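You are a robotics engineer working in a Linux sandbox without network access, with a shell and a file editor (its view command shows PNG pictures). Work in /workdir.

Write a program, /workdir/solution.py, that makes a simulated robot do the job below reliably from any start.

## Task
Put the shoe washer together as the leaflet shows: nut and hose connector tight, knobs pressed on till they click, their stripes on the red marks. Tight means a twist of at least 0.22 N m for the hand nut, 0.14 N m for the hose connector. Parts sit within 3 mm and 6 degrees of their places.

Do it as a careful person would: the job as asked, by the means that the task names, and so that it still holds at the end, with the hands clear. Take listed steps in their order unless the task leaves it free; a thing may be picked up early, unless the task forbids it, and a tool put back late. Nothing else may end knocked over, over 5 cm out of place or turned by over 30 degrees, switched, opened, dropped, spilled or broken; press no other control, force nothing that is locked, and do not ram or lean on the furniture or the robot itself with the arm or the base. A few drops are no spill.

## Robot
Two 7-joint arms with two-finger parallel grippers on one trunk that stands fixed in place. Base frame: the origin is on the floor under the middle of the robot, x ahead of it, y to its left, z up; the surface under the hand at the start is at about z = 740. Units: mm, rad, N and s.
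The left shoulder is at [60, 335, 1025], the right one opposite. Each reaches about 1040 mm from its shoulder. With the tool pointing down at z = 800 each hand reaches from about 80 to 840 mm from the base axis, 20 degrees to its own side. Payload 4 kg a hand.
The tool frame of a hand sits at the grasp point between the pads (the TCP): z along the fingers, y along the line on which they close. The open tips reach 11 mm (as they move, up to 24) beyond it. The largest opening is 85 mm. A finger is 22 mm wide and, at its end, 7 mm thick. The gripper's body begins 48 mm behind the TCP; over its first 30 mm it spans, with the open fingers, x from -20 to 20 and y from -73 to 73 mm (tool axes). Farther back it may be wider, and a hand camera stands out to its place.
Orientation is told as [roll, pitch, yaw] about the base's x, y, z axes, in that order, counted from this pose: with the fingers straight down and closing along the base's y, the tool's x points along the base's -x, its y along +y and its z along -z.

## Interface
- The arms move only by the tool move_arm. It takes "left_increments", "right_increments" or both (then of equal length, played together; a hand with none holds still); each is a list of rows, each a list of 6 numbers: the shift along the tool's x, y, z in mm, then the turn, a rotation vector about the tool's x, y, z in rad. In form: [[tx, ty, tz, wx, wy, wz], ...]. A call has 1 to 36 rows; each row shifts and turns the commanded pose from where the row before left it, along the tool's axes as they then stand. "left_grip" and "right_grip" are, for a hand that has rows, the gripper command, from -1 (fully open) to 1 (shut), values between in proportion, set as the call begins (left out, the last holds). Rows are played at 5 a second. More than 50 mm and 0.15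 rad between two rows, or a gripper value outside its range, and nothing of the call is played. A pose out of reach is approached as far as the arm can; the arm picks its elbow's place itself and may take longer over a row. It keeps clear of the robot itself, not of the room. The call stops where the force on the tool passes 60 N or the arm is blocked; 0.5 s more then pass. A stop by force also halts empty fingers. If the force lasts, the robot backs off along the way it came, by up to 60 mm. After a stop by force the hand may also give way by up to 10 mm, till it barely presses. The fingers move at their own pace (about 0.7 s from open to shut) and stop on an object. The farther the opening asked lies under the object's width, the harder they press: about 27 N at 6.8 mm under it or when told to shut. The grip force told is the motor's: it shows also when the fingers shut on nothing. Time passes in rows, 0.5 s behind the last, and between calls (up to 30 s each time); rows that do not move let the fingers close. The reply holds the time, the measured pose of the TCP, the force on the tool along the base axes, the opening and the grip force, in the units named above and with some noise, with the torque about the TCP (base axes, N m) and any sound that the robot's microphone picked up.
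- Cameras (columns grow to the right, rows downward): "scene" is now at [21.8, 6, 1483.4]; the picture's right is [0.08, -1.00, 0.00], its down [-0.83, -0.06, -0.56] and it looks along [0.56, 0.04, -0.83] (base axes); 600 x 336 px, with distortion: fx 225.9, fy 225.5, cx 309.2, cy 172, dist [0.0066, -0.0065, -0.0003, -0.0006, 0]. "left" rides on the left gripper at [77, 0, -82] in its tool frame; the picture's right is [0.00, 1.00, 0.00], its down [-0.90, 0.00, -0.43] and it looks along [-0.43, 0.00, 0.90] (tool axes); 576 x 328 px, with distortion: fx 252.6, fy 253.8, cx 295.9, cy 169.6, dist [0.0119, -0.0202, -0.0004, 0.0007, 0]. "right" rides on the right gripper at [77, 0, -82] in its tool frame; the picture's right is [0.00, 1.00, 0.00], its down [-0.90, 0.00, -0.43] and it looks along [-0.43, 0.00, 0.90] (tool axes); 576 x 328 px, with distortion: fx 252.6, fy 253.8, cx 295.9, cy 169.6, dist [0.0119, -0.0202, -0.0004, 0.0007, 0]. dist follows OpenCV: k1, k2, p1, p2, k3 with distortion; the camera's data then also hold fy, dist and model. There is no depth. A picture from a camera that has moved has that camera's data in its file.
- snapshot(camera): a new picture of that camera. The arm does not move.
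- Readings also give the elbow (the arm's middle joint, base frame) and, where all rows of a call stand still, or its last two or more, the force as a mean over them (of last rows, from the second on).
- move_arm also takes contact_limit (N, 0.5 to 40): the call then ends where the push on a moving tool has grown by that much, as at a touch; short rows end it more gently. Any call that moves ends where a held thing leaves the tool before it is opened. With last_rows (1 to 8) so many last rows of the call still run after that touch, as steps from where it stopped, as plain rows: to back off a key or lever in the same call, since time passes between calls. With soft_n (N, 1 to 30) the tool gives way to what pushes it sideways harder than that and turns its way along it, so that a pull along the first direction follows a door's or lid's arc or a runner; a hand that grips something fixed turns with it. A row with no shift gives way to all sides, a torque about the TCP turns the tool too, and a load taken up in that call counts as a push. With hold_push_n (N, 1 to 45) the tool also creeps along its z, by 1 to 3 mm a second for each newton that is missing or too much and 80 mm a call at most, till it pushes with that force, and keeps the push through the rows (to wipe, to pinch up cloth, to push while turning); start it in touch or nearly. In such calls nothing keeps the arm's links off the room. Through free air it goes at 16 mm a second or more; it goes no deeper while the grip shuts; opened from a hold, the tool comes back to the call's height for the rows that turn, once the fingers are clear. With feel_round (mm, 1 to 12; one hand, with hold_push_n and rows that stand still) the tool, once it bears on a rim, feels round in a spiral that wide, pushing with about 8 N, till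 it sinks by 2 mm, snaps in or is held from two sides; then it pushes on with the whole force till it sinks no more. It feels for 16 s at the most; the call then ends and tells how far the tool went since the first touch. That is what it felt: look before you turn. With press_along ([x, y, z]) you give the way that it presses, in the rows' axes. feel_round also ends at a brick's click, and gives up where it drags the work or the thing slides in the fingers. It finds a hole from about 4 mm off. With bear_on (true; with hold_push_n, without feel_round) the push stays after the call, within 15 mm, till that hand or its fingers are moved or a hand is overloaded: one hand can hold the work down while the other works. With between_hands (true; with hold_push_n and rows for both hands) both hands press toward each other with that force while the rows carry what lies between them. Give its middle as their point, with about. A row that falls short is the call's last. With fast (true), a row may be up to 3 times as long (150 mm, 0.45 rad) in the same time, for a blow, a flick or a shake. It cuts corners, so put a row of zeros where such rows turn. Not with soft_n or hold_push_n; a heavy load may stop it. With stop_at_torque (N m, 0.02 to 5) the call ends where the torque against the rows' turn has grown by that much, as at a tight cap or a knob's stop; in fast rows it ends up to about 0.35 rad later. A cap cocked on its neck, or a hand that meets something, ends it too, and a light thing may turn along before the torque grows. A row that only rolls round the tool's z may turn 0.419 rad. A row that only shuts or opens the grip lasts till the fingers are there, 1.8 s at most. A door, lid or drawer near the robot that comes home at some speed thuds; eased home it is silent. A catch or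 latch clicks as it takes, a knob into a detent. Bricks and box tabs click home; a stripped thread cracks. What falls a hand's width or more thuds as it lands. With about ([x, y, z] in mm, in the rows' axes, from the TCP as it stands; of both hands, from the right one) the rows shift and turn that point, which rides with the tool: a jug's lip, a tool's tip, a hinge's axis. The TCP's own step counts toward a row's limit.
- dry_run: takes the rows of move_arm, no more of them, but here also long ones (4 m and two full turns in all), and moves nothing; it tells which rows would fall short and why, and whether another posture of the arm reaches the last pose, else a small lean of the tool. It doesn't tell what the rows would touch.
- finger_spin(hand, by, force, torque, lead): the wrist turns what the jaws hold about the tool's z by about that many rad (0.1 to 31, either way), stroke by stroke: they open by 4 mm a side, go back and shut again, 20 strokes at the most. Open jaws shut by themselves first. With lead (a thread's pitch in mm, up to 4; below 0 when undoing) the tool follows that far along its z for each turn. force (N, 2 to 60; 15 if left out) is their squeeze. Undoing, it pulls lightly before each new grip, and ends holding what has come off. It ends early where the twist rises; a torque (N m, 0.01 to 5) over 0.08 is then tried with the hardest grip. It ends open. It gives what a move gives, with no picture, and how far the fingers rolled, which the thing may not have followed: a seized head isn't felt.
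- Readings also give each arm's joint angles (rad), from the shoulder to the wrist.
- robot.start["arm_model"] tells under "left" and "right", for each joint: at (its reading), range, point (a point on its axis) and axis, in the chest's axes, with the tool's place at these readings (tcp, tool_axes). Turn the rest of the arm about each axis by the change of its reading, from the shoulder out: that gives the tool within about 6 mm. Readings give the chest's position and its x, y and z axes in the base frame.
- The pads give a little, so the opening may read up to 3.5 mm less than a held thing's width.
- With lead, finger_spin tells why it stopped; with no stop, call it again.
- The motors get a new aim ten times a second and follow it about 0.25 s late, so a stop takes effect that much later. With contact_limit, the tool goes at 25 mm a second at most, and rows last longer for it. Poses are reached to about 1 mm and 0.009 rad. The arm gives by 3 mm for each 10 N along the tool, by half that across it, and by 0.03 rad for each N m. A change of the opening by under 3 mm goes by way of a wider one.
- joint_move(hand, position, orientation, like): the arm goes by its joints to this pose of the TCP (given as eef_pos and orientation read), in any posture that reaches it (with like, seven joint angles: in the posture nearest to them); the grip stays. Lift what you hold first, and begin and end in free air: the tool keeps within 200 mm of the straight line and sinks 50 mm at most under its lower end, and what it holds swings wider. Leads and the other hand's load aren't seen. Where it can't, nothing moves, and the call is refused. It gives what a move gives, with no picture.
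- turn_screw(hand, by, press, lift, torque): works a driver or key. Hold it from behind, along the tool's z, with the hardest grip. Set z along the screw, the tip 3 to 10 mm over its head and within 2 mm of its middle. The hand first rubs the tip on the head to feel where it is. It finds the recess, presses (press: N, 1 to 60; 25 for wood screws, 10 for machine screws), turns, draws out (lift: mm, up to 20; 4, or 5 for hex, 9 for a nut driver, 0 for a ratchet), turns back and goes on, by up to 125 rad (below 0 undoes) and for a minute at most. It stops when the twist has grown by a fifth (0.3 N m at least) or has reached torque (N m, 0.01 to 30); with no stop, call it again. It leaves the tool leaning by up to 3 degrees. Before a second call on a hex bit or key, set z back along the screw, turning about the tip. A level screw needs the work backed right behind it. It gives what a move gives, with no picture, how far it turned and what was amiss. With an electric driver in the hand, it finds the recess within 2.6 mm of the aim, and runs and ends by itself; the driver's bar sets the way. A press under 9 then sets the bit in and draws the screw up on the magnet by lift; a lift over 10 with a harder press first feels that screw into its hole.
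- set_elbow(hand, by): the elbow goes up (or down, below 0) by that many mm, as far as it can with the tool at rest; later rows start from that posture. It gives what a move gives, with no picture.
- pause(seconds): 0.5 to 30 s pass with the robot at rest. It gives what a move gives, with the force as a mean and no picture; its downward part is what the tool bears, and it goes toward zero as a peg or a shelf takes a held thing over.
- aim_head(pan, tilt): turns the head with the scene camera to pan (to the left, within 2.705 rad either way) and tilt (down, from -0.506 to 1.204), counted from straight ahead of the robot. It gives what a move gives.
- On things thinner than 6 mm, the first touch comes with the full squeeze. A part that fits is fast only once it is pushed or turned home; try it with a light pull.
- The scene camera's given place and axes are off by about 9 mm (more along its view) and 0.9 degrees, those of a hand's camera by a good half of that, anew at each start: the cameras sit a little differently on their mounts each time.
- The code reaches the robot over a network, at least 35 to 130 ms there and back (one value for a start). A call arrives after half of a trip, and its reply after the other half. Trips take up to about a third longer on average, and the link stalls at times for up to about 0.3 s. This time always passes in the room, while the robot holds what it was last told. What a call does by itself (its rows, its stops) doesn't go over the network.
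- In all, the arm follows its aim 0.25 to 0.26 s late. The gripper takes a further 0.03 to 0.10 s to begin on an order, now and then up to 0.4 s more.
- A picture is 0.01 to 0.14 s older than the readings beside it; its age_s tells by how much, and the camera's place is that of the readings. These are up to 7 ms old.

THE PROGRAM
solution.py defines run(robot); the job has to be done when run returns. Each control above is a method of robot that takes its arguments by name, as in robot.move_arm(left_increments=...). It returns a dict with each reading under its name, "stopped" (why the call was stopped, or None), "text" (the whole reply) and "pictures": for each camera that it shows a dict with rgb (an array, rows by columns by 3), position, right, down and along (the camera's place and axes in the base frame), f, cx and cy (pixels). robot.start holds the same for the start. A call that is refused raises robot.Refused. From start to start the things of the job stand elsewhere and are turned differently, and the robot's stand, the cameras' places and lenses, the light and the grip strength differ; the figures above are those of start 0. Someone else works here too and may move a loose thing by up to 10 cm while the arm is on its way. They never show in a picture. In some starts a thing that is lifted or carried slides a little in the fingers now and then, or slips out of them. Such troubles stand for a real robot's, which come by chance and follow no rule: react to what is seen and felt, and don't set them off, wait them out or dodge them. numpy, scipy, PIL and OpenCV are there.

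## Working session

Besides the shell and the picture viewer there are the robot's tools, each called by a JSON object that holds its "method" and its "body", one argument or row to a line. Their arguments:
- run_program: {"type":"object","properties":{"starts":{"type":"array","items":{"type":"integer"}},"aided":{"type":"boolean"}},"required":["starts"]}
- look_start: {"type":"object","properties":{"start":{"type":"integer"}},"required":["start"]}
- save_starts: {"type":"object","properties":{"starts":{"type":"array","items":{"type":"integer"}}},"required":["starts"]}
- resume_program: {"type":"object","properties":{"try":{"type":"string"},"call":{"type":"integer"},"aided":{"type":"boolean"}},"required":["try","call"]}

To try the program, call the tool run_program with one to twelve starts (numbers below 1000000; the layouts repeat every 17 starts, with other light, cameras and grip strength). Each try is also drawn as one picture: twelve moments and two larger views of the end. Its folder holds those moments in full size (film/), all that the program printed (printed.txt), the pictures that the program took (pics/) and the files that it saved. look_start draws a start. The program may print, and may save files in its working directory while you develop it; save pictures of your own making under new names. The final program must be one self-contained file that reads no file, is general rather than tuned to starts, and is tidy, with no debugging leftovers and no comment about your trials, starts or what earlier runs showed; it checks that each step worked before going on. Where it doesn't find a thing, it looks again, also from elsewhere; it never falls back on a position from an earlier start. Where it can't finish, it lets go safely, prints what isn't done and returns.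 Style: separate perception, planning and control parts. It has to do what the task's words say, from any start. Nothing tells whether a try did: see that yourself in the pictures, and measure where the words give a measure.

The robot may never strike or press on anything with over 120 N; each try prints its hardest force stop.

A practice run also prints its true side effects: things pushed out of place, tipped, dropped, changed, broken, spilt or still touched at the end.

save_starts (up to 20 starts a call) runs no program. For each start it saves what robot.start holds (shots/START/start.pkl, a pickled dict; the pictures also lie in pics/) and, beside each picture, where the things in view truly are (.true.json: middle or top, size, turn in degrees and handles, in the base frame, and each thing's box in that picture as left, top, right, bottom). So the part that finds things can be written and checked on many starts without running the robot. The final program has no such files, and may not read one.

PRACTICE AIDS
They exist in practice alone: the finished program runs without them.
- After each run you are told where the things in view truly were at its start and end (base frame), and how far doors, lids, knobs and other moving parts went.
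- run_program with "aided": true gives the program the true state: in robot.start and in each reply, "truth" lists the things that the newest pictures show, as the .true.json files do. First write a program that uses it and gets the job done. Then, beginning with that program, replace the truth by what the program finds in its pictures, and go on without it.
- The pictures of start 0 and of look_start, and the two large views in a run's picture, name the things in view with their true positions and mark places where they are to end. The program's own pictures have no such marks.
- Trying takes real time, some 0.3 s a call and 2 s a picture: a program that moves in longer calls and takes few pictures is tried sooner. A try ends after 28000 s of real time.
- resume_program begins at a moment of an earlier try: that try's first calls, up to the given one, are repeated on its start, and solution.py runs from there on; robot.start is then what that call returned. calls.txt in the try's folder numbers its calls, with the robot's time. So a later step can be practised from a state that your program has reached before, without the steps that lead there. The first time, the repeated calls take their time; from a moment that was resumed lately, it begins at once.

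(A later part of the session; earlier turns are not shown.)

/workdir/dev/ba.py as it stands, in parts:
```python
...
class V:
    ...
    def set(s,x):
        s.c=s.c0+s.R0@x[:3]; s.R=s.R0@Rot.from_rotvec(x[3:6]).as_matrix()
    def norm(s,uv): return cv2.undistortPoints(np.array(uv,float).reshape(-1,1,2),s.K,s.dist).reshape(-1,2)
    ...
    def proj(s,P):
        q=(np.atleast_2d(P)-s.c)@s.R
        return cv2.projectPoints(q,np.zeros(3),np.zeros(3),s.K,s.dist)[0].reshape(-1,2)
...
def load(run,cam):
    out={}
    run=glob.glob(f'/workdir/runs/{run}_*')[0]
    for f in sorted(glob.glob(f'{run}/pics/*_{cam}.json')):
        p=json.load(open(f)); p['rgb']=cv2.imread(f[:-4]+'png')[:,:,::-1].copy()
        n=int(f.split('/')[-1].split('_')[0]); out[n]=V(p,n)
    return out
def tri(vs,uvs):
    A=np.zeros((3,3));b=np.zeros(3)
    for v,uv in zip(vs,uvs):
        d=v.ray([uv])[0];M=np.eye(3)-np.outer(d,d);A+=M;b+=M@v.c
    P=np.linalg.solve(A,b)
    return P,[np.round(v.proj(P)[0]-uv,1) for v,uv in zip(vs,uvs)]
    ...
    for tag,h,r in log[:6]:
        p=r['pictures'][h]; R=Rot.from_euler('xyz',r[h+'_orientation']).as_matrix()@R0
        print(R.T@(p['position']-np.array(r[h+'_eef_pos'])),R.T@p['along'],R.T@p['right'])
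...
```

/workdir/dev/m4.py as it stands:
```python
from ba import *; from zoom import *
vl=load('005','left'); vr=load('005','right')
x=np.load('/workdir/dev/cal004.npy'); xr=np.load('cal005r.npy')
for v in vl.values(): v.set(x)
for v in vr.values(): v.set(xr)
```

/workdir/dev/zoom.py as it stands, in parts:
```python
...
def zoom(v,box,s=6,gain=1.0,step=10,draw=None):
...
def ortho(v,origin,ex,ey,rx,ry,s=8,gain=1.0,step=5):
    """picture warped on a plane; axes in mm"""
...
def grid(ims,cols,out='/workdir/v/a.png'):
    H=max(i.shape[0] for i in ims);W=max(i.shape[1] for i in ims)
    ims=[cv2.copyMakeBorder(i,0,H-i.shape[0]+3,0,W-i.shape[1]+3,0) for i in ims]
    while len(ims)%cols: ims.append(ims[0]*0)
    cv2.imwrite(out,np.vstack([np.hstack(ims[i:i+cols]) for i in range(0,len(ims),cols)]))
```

View /workdir/v/a.png

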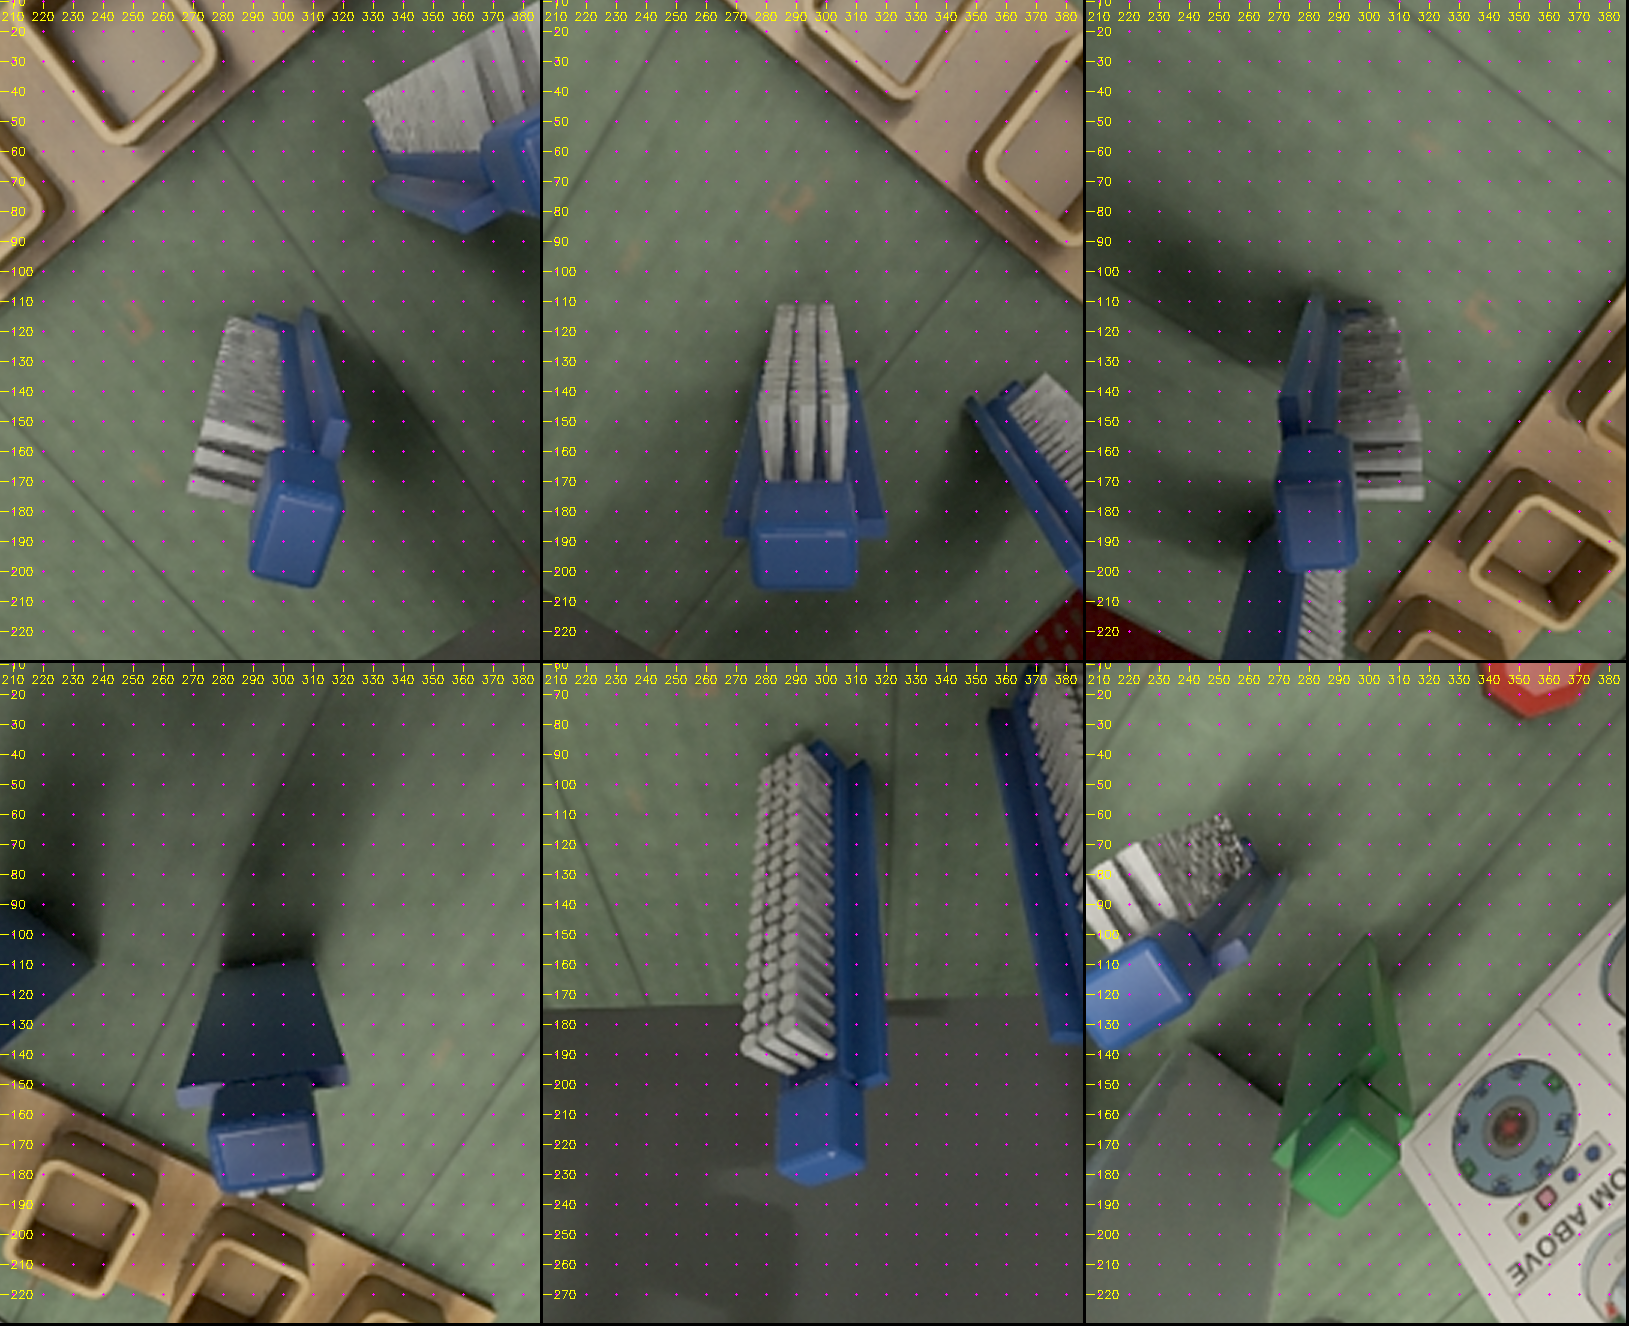

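```bash
cd /workdir/dev; cat > t.py <<'EOF'
from m4 import *
def ax(d): a=np.radians(d); return np.array([np.cos(a),np.sin(a),0]),np.array([-np.sin(a),np.cos(a),0])
ex,ey=ax(37); o=np.array([415,527,740.]); ez=np.array([0,0,1.])
ims=[ortho(vl[n],o+ez*z,ex,ey,(-30,30),(-25,25),s=7,gain=1.6) for z,n in ((171,31),(171,33),(171,38),(171,36),(150,31),(150,33),(150,38),(0,31))]
ex2,ey2=ax(89); o2=np.array([649,195,740.])
ims+=[ortho(vl[n],o2+ez*z,ex2,ey2,(-30,30),(-25,25),s=7,gain=1.6) for z,n in ((171,48),(171,53),(150,48),(150,53))]
grid(ims,4,'../v/b.png')
ims=[ortho(vl[43],o+ey*-11,ex,ez,(-30,30),(-10,180),s=4,gain=1.6),ortho(vl[43],o+ey*16,ex,ez,(-30,30),(-10,180),s=4,gain=1.6),ortho(vl[43],o+ex*-11,ey,ez,(-30,30),(-10,180),s=4,gain=1.6),ortho(vl[38],o+ey*-16,ex,ez,(-30,30),(-10,180),s=4,gain=1.6),ortho(vl[36],o+ex*11,ey,ez,(-30,30),(-10,180),s=4,gain=1.6),ortho(vl[48],o2+ey2*-6,ex2,ez,(-30,30),(-10,180),s=4,gain=1.6)]
grid(ims,7,'../v/c.png')
a=cv2.imread('../v/b.png');b=cv2.imread('../v/c.png');grid([a,b],1)
EOF
python3 t.py
```

```text
(no output)
```

View /workdir/v/a.png

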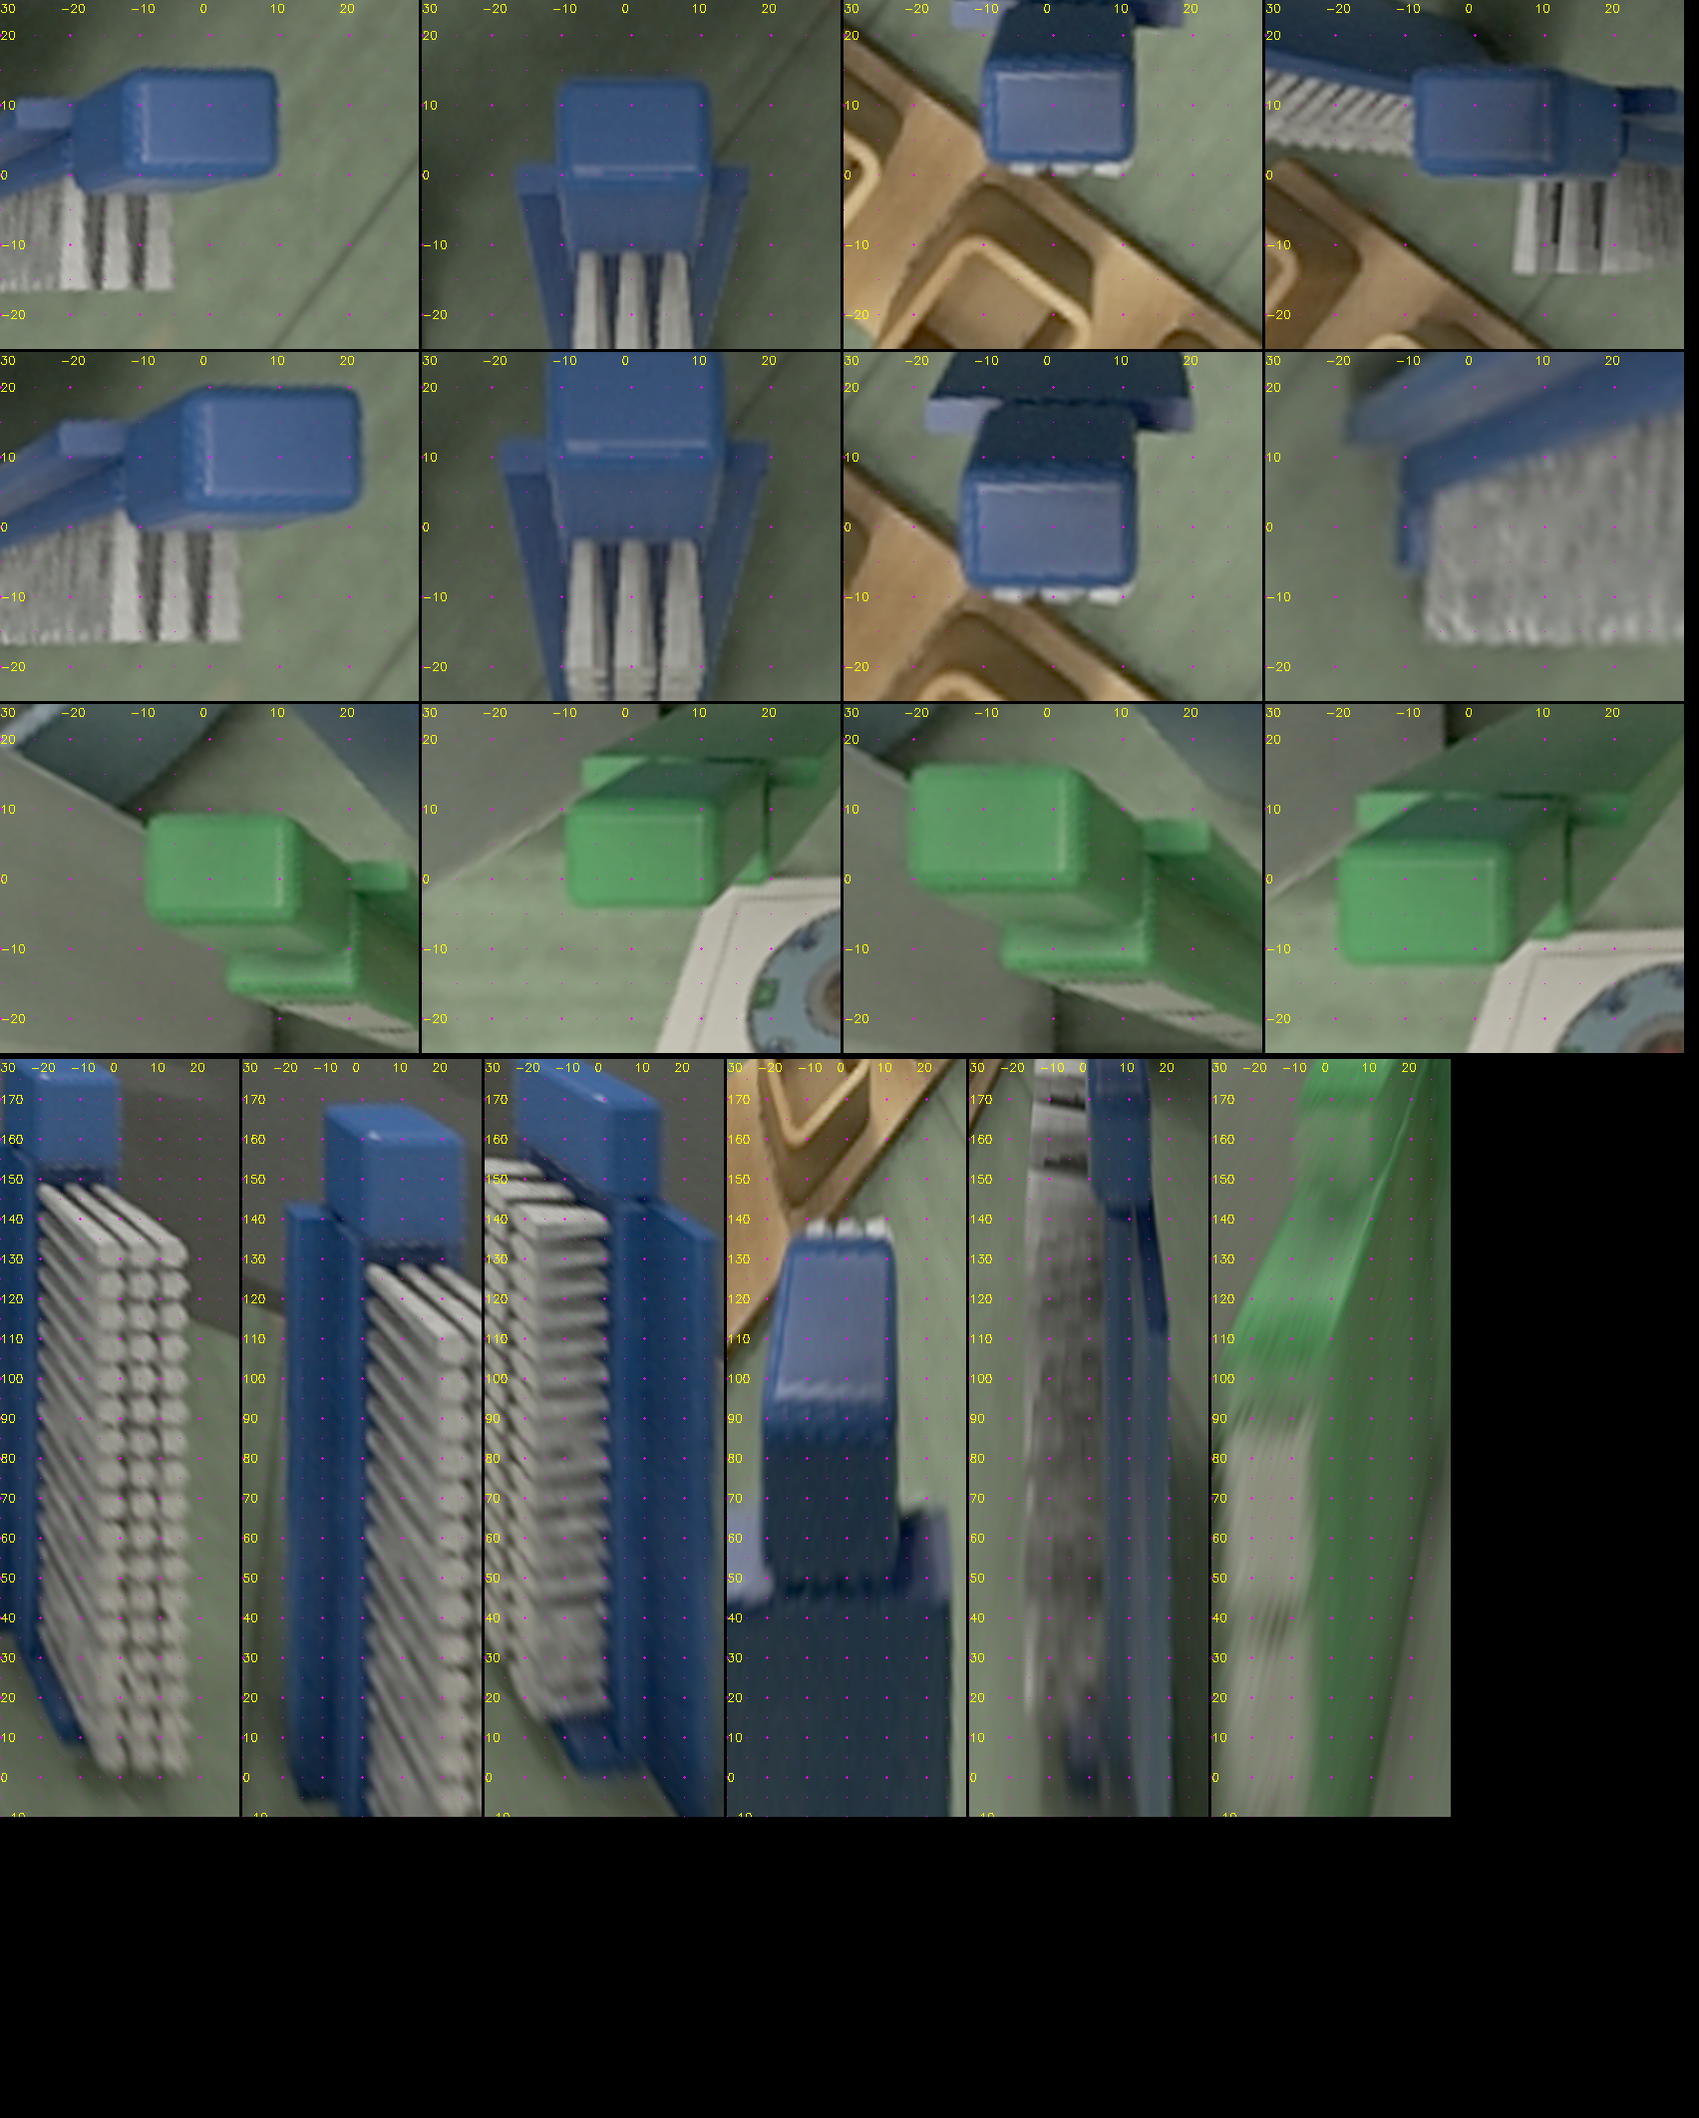

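```bash
cd /workdir/dev; cat > t.py <<'EOF'
from m4 import *
V={**vl,**vr}
ims=[zoom(V[n],(236,110,356,230),s=3,gain=1.3) for n in (58,60,63,65,91,93,107,109,113,115)]
ims+=[zoom(V[n],(206,80,386,260),s=2,gain=1.3,step=20) for n in (70,72,75,81,83)]
ims+=[zoom(V[n],b,s=2,gain=1.3,step=20) for n,b in ((86,(160,80,340,260)),(88,(160,80,340,260)),(86,(300,80,480,260)),(88,(300,80,480,260)),(107,(300,60,480,240)))]
grid(ims,5)
EOF
python3 t.py
```

```text
(no output)
```

View /workdir/v/a.png

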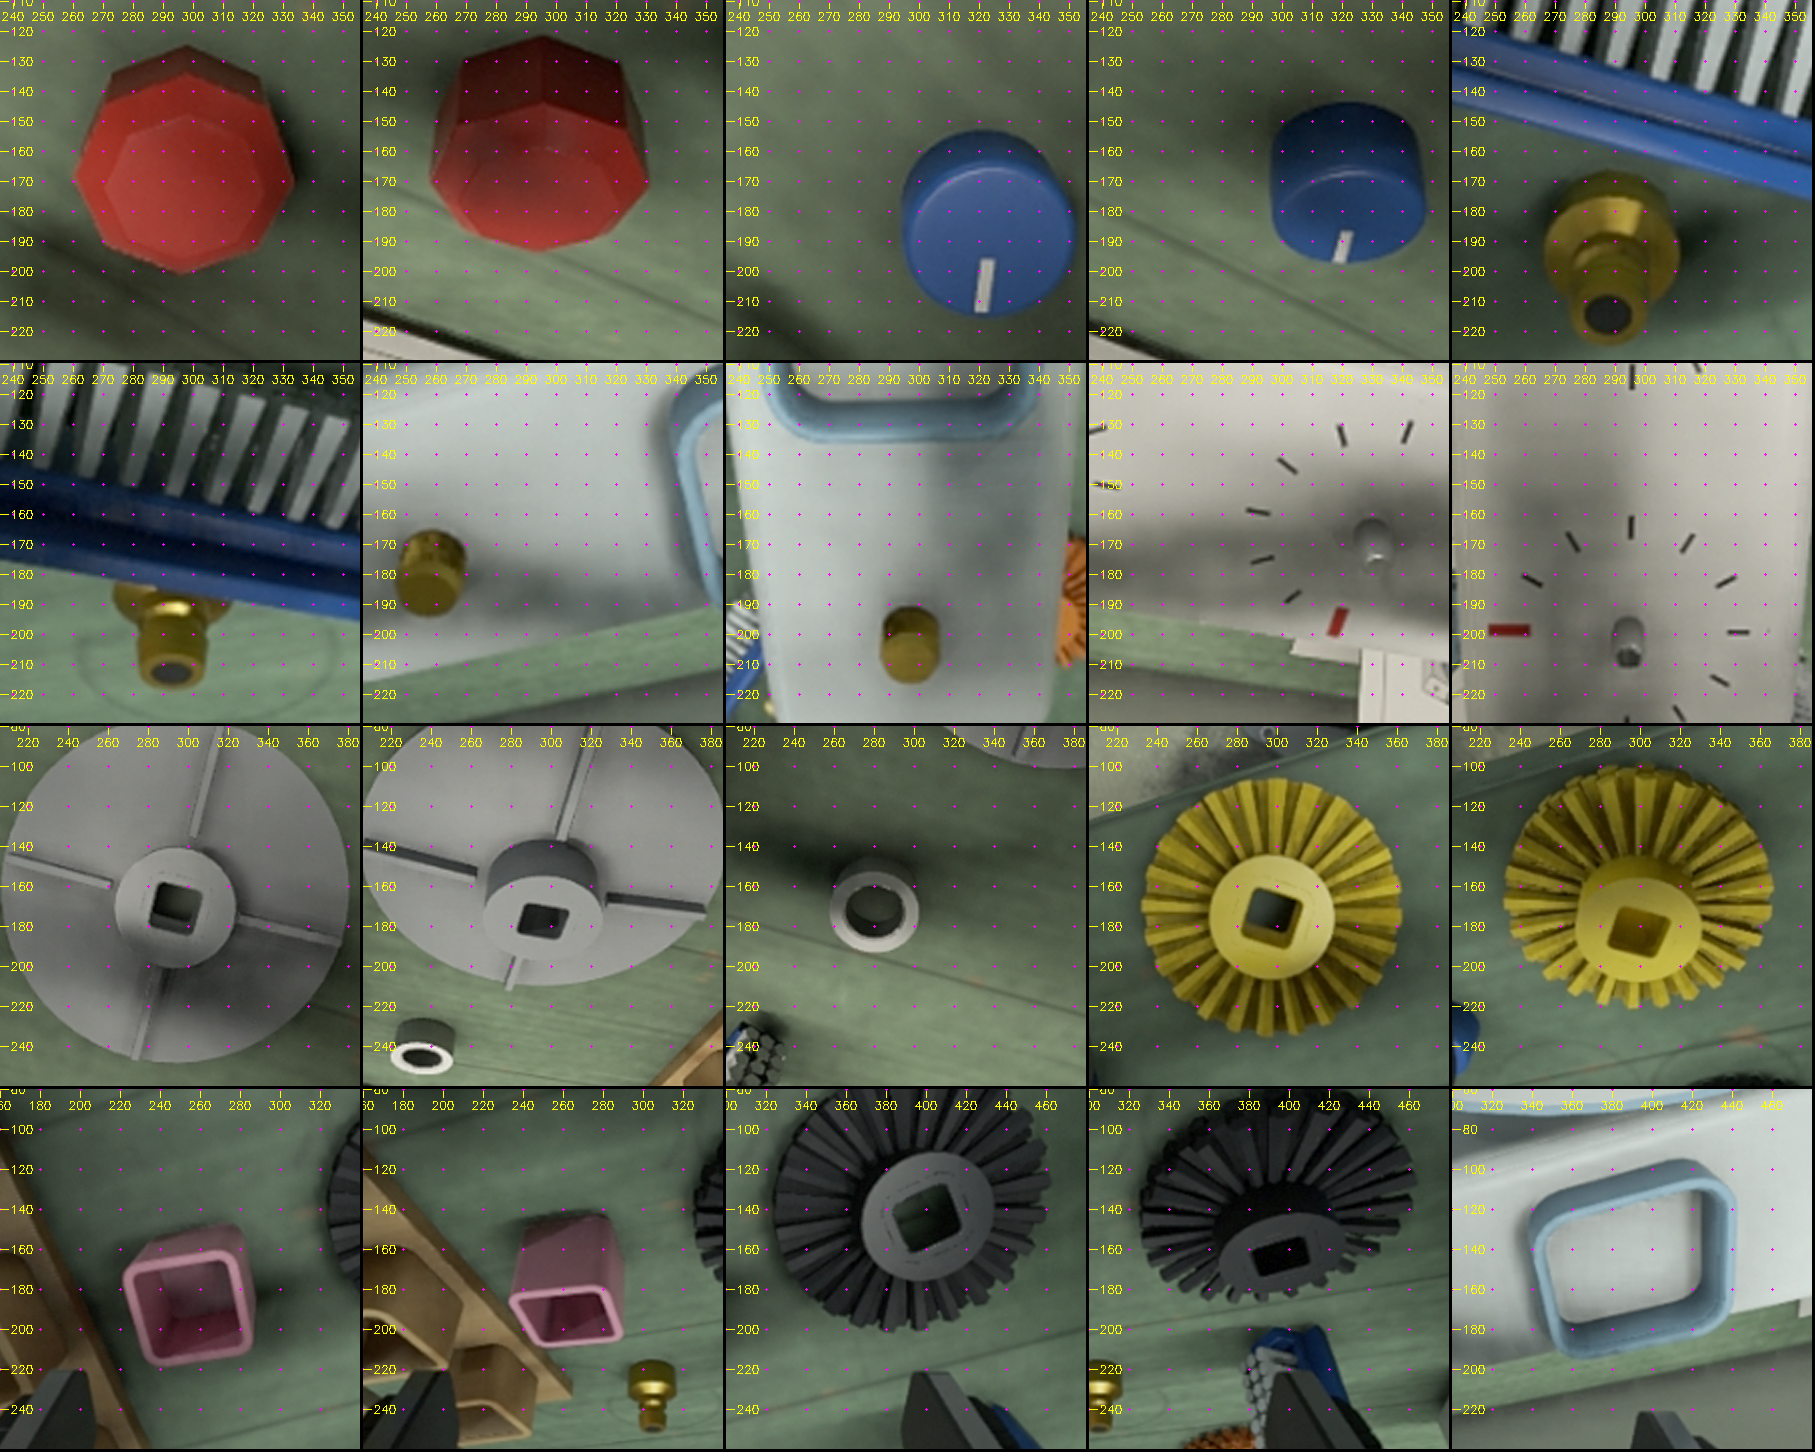

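```bash
cd /workdir/dev; cat > t.py <<'EOF'
from m4 import *
V={**vl,**vr}
v4=load('004','left')
for v in v4.values(): v.set(x)
X=np.array([1.,0,0]);Y=np.array([0,1.,0]);Z=np.array([0,0,1.])
def top(v,c,z,r=25,s=7,g=1.3): return ortho(v,[c[0],c[1],z],X,Y,(-r,r),(-r,r),s=s,gain=g)
def side(v,c,z0,z1,r=25,s=7,g=1.3):
    d=np.array([c[0],c[1],0])-v.c;d[2]=0;d/=np.linalg.norm(d)
    return ortho(v,[c[0],c[1],z0],np.cross(d,Z),Z,(-r,r),(-12,38),s=s,gain=g)
ims=[top(V[70],(354,258),770),top(V[81],(291,-239),770),top(V[75],(493,232),756),top(V[86],(448,-326),776),top(V[58],(621,325),760),
top(v4[27],(450,0),947,g=1.6),top(v4[13],(450,0),947,g=1.6),top(V[115],(640,100),974),top(V[107],(640,-36),984),top(V[109],(640,-36),984),
side(V[72],(354,258),740,0),side(V[83],(291,-239),740,0),side(v4[32],(450,0),940,0,g=1.6),side(v4[37],(450,0),940,0,g=1.6),side(V[60],(621,325),740,0)]
grid(ims,5)
print(tri([V[63],V[65]],[(323,190),(322,182)]),tri([V[91],V[93],V[88]],[(288,214),(293,212),(305,247)]))
print(tri([V[107],V[109]],[(258,185),(297,208)]),tri([V[113],V[115]],[(331,176),(295,207)]))
EOF
python3 t.py
```

```text
(array([609.51516096, 518.45825198, 754.7179999 ]), [array([ 0.5, -0. ]), array([-0.4, -0. ])]) (array([ 565.07982365, -326.12848977,  773.63082272]), [array([0. , 0.4]), array([ 0.5, -1.2]), array([-0.3,  0.5])])
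(array([641.94979096, -99.88210371, 989.81152444]), [array([-0.8,  1.1]), array([-0.4, -1.1])]) (array([639.8561891 , 100.03576707, 982.58814713]), [array([0.1, 0.1]), array([ 0. , -0.1])])
```

View /workdir/v/a.png

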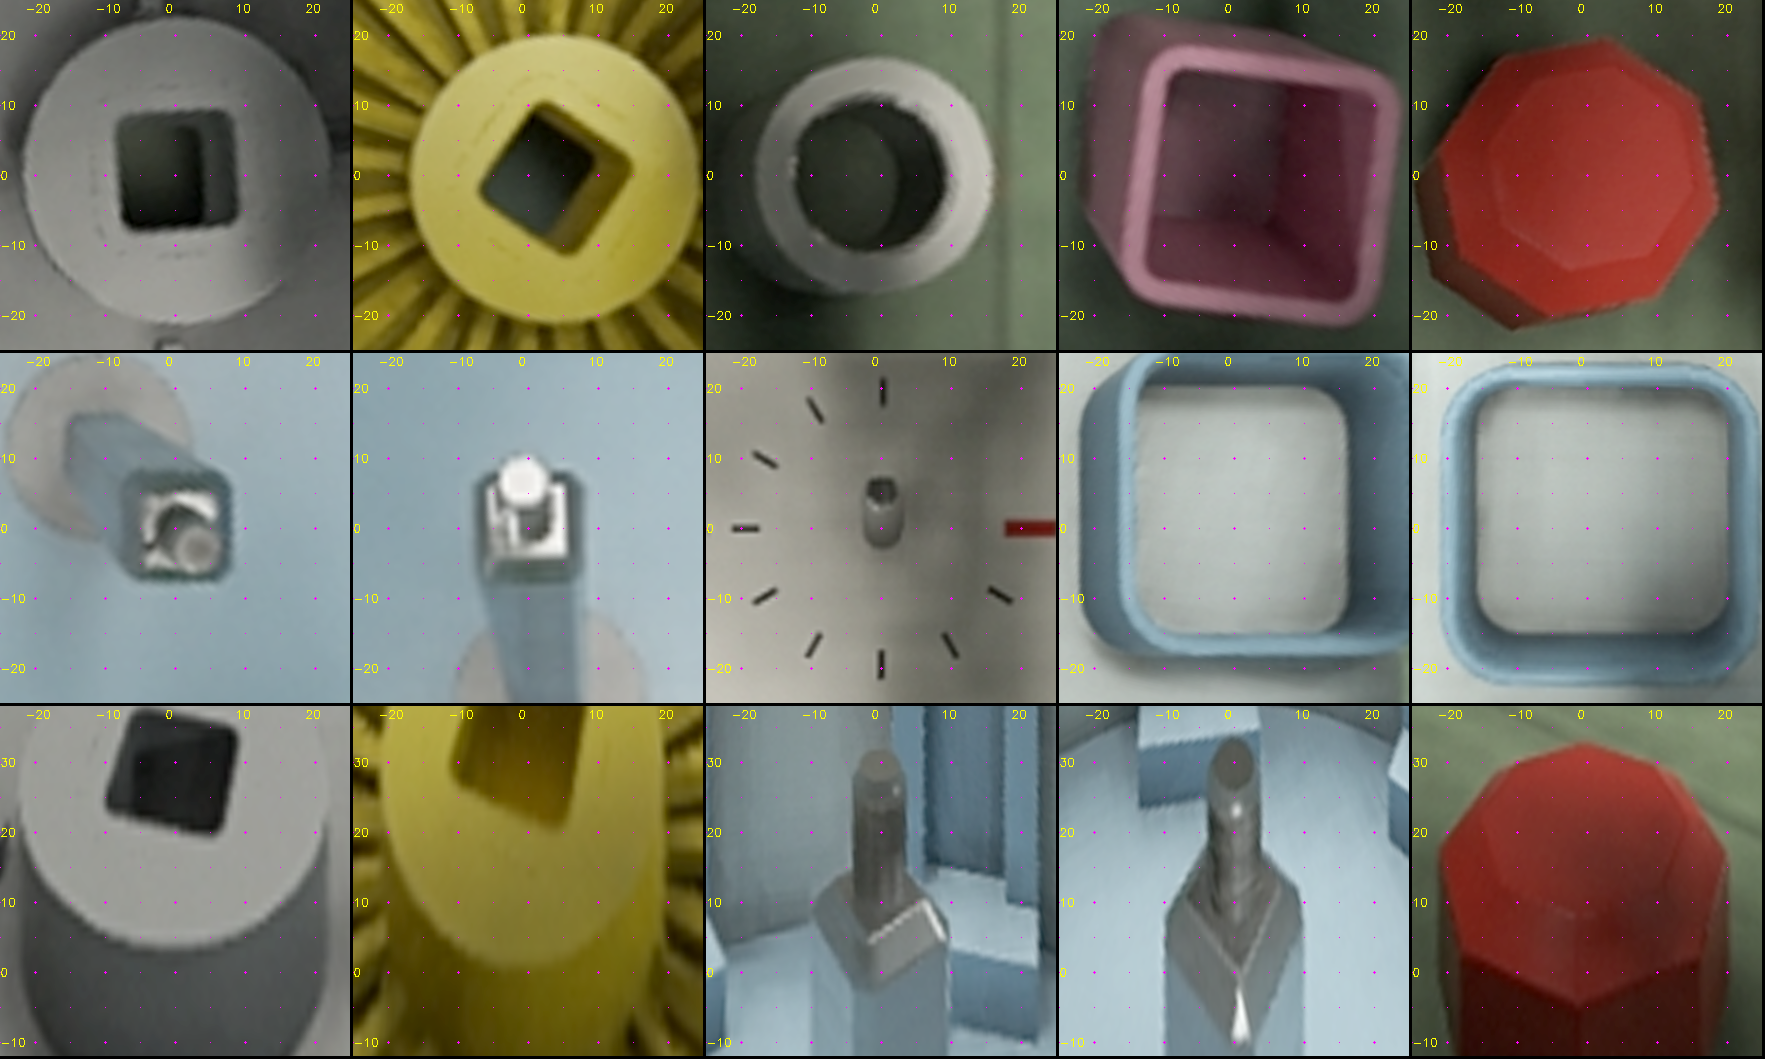

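```bash
cd /workdir/dev; cat > col.py <<'EOF'
from ba import *; from zoom import *
import pickle
S={}
def add(k,px): S.setdefault(k,[]).append(px)
tabs=[]
for i in range(17):
    d=pickle.load(open(f'../shots/{i}/start.pkl','rb')); T={}
    for c in ('scene','left','right'):
        for t in json.load(open(f'../shots/{i}/pics/000_{c}.true.json'))['things']: T[(t['name'],tuple(t['centre']))]=t
    W=[t for t in T.values() if t['name']=='shoe washer'][0]
    row=[]
    for c in ('scene','left','right'):
        v=V(d['pictures'][c]); L=np.log(cv2.GaussianBlur(v.rgb.astype(np.float32),(0,0),.7)+6)
        F=np.dstack([L[...,0]-L[...,1],L[...,2]-L[...,1],L.mean(2)])
        def samp(P):
            uv=v.proj(P); ok=(uv[:,0]>0)&(uv[:,0]<v.rgb.shape[1]-1)&(uv[:,1]>0)&(uv[:,1]<(205 if c!='scene' else 330))
            return F[np.round(uv[ok,1]).astype(int),np.round(uv[ok,0]).astype(int)]
        r=np.random.rand(3000,2); P=np.c_[W['centre'][0]-200+400*r[:,0],W['centre'][1]-480+1000*r[:,1],np.full(3000,740)]
        P=P[abs(P[:,1]-W['centre'][1])>230]; px=samp(P)
        g=px[(px[:,0]<-.03)&(px[:,1]<-.1)&(px[:,0]>-.45)]; tab=np.median(g,0); row.append(tab.round(2).tolist())
        add('table',g[:150]-tab)
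        if c=='scene': continue
        for t in T.values():
            if t['name'] in('shoe washer',): continue
            r=np.random.rand(200,3)-.5; h=t['foot_top_z']
            if t['tilt']: continue
            P=np.array(t['centre'])+r*np.array(t['size'])*[.6,.6,1]
            if 'brush ring' in t['name'] or 'disc' in t['name'] or 'spacer' in t['name']: P[:,2]=h[1]-(10 if 'spacer' not in t['name'] else 0)
            add(t['name'],samp(P)-tab)
        add('all',F[:205].reshape(-1,3)[::150]-tab)
    print(i,row)
ims=[]
for k,a in S.items():
    a=np.vstack(a); im=np.full((300,360,3),255,np.uint8)
    for t in np.arange(-1.5,2,.5):
        cv2.line(im,(int(160+t*100),0),(int(160+t*100),300),(220,)*3 if t else (150,)*3); cv2.line(im,(0,int(150-t*100)),(360,int(150-t*100)),(220,)*3 if t else (150,)*3)
    col=cv2.applyColorMap(np.clip(128+a[:,2]*110,0,255).astype(np.uint8),cv2.COLORMAP_JET)[:,0]
    for p,cc in zip(a,col): cv2.circle(im,(int(160+p[0]*100),int(150-p[1]*100)),0,cc.tolist())
    cv2.putText(im,k,(5,15),0,.5,(0,0,0)); ims.append(im)
grid(ims,4)
EOF
python3 col.py
```

```text
0 [[-0.2199999988079071, -0.23999999463558197, 4.75], [-0.14000000059604645, -0.2800000011920929, 4.46999979019165], [-0.20000000298023224, -0.23000000417232513, 4.440000057220459]]
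1 [[-0.23000000417232513, -0.20999999344348907, 4.409999847412109], [-0.17000000178813934, -0.23999999463558197, 4.329999923706055], [-0.17000000178813934, -0.25, 4.340000152587891]]
2 [[-0.18000000715255737, -0.23999999463558197, 4.619999885559082], [-0.18000000715255737, -0.23999999463558197, 4.510000228881836], [-0.1899999976158142, -0.23000000417232513, 4.510000228881836]]
3 [[-0.14000000059604645, -0.25999999046325684, 4.610000133514404], [-0.15000000596046448, -0.25, 4.71999979019165], [-0.18000000715255737, -0.2199999988079071, 4.329999923706055]]
4 [[-0.1599999964237213, -0.23999999463558197, 4.039999961853027], [-0.1899999976158142, -0.20000000298023224, 4.199999809265137], [-0.17000000178813934, -0.2199999988079071, 4.099999904632568]]
5 [[-0.07999999821186066, -0.3199999928474426, 4.289999961853027], [-0.10000000149011612, -0.3100000023841858, 4.539999961853027], [-0.1599999964237213, -0.25999999046325684, 4.239999771118164]]
6 [[-0.17000000178813934, -0.28999999165534973, 4.679999828338623], [-0.1599999964237213, -0.27000001072883606, 4.679999828338623], [-0.14000000059604645, -0.25999999046325684, 4.739999771118164]]
7 [[-0.15000000596046448, -0.2199999988079071, 4.289999961853027], [-0.17000000178813934, -0.23999999463558197, 4.269999980926514], [-0.1899999976158142, -0.20000000298023224, 4.480000019073486]]
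8 [[-0.1899999976158142, -0.25999999046325684, 4.519999980926514], [-0.14000000059604645, -0.2800000011920929, 4.440000057220459], [-0.17000000178813934, -0.25999999046325684, 4.269999980926514]]
9 [[-0.15000000596046448, -0.25999999046325684, 4.619999885559082], [-0.14000000059604645, -0.25999999046325684, 4.429999828338623], [-0.1599999964237213, -0.2199999988079071, 4.519999980926514]]
10 [[-0.12999999523162842, -0.3100000023841858, 4.460000038146973], [-0.10999999940395355, -0.3199999928474426, 4.400000095367432], [-0.11999999731779099, -0.3100000023841858, 4.440000057220459]]
11 [[-0.18000000715255737, -0.23999999463558197, 4.550000190734863], [-0.1599999964237213, -0.23999999463558197, 4.449999809265137], [-0.05000000074505806, -0.30000001192092896, 4.380000114440918]]
12 [[-0.20999999344348907, -0.23999999463558197, 4.360000133514404], [-0.15000000596046448, -0.2800000011920929, 4.539999961853027], [-0.1899999976158142, -0.25999999046325684, 4.28000020980835]]
13 [[-0.18000000715255737, -0.18000000715255737, 4.510000228881836], [-0.20999999344348907, -0.17000000178813934, 4.590000152587891], [-0.1899999976158142, -0.18000000715255737, 4.369999885559082]]
14 [[-0.17000000178813934, -0.25, 4.619999885559082], [-0.17000000178813934, -0.23999999463558197, 4.460000038146973], [-0.10000000149011612, -0.2800000011920929, 4.360000133514404]]
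15 [[-0.07999999821186066, -0.25999999046325684, 4.75], [-0.09000000357627869, -0.2800000011920929, 4.78000020980835], [-0.09000000357627869, -0.25, 4.53000020980835]]
16 [[-0.20000000298023224, -0.23000000417232513, 4.679999828338623], [-0.18000000715255737, -0.25, 4.730000019073486], [-0.18000000715255737, -0.25999999046325684, 4.480000019073486]]
```

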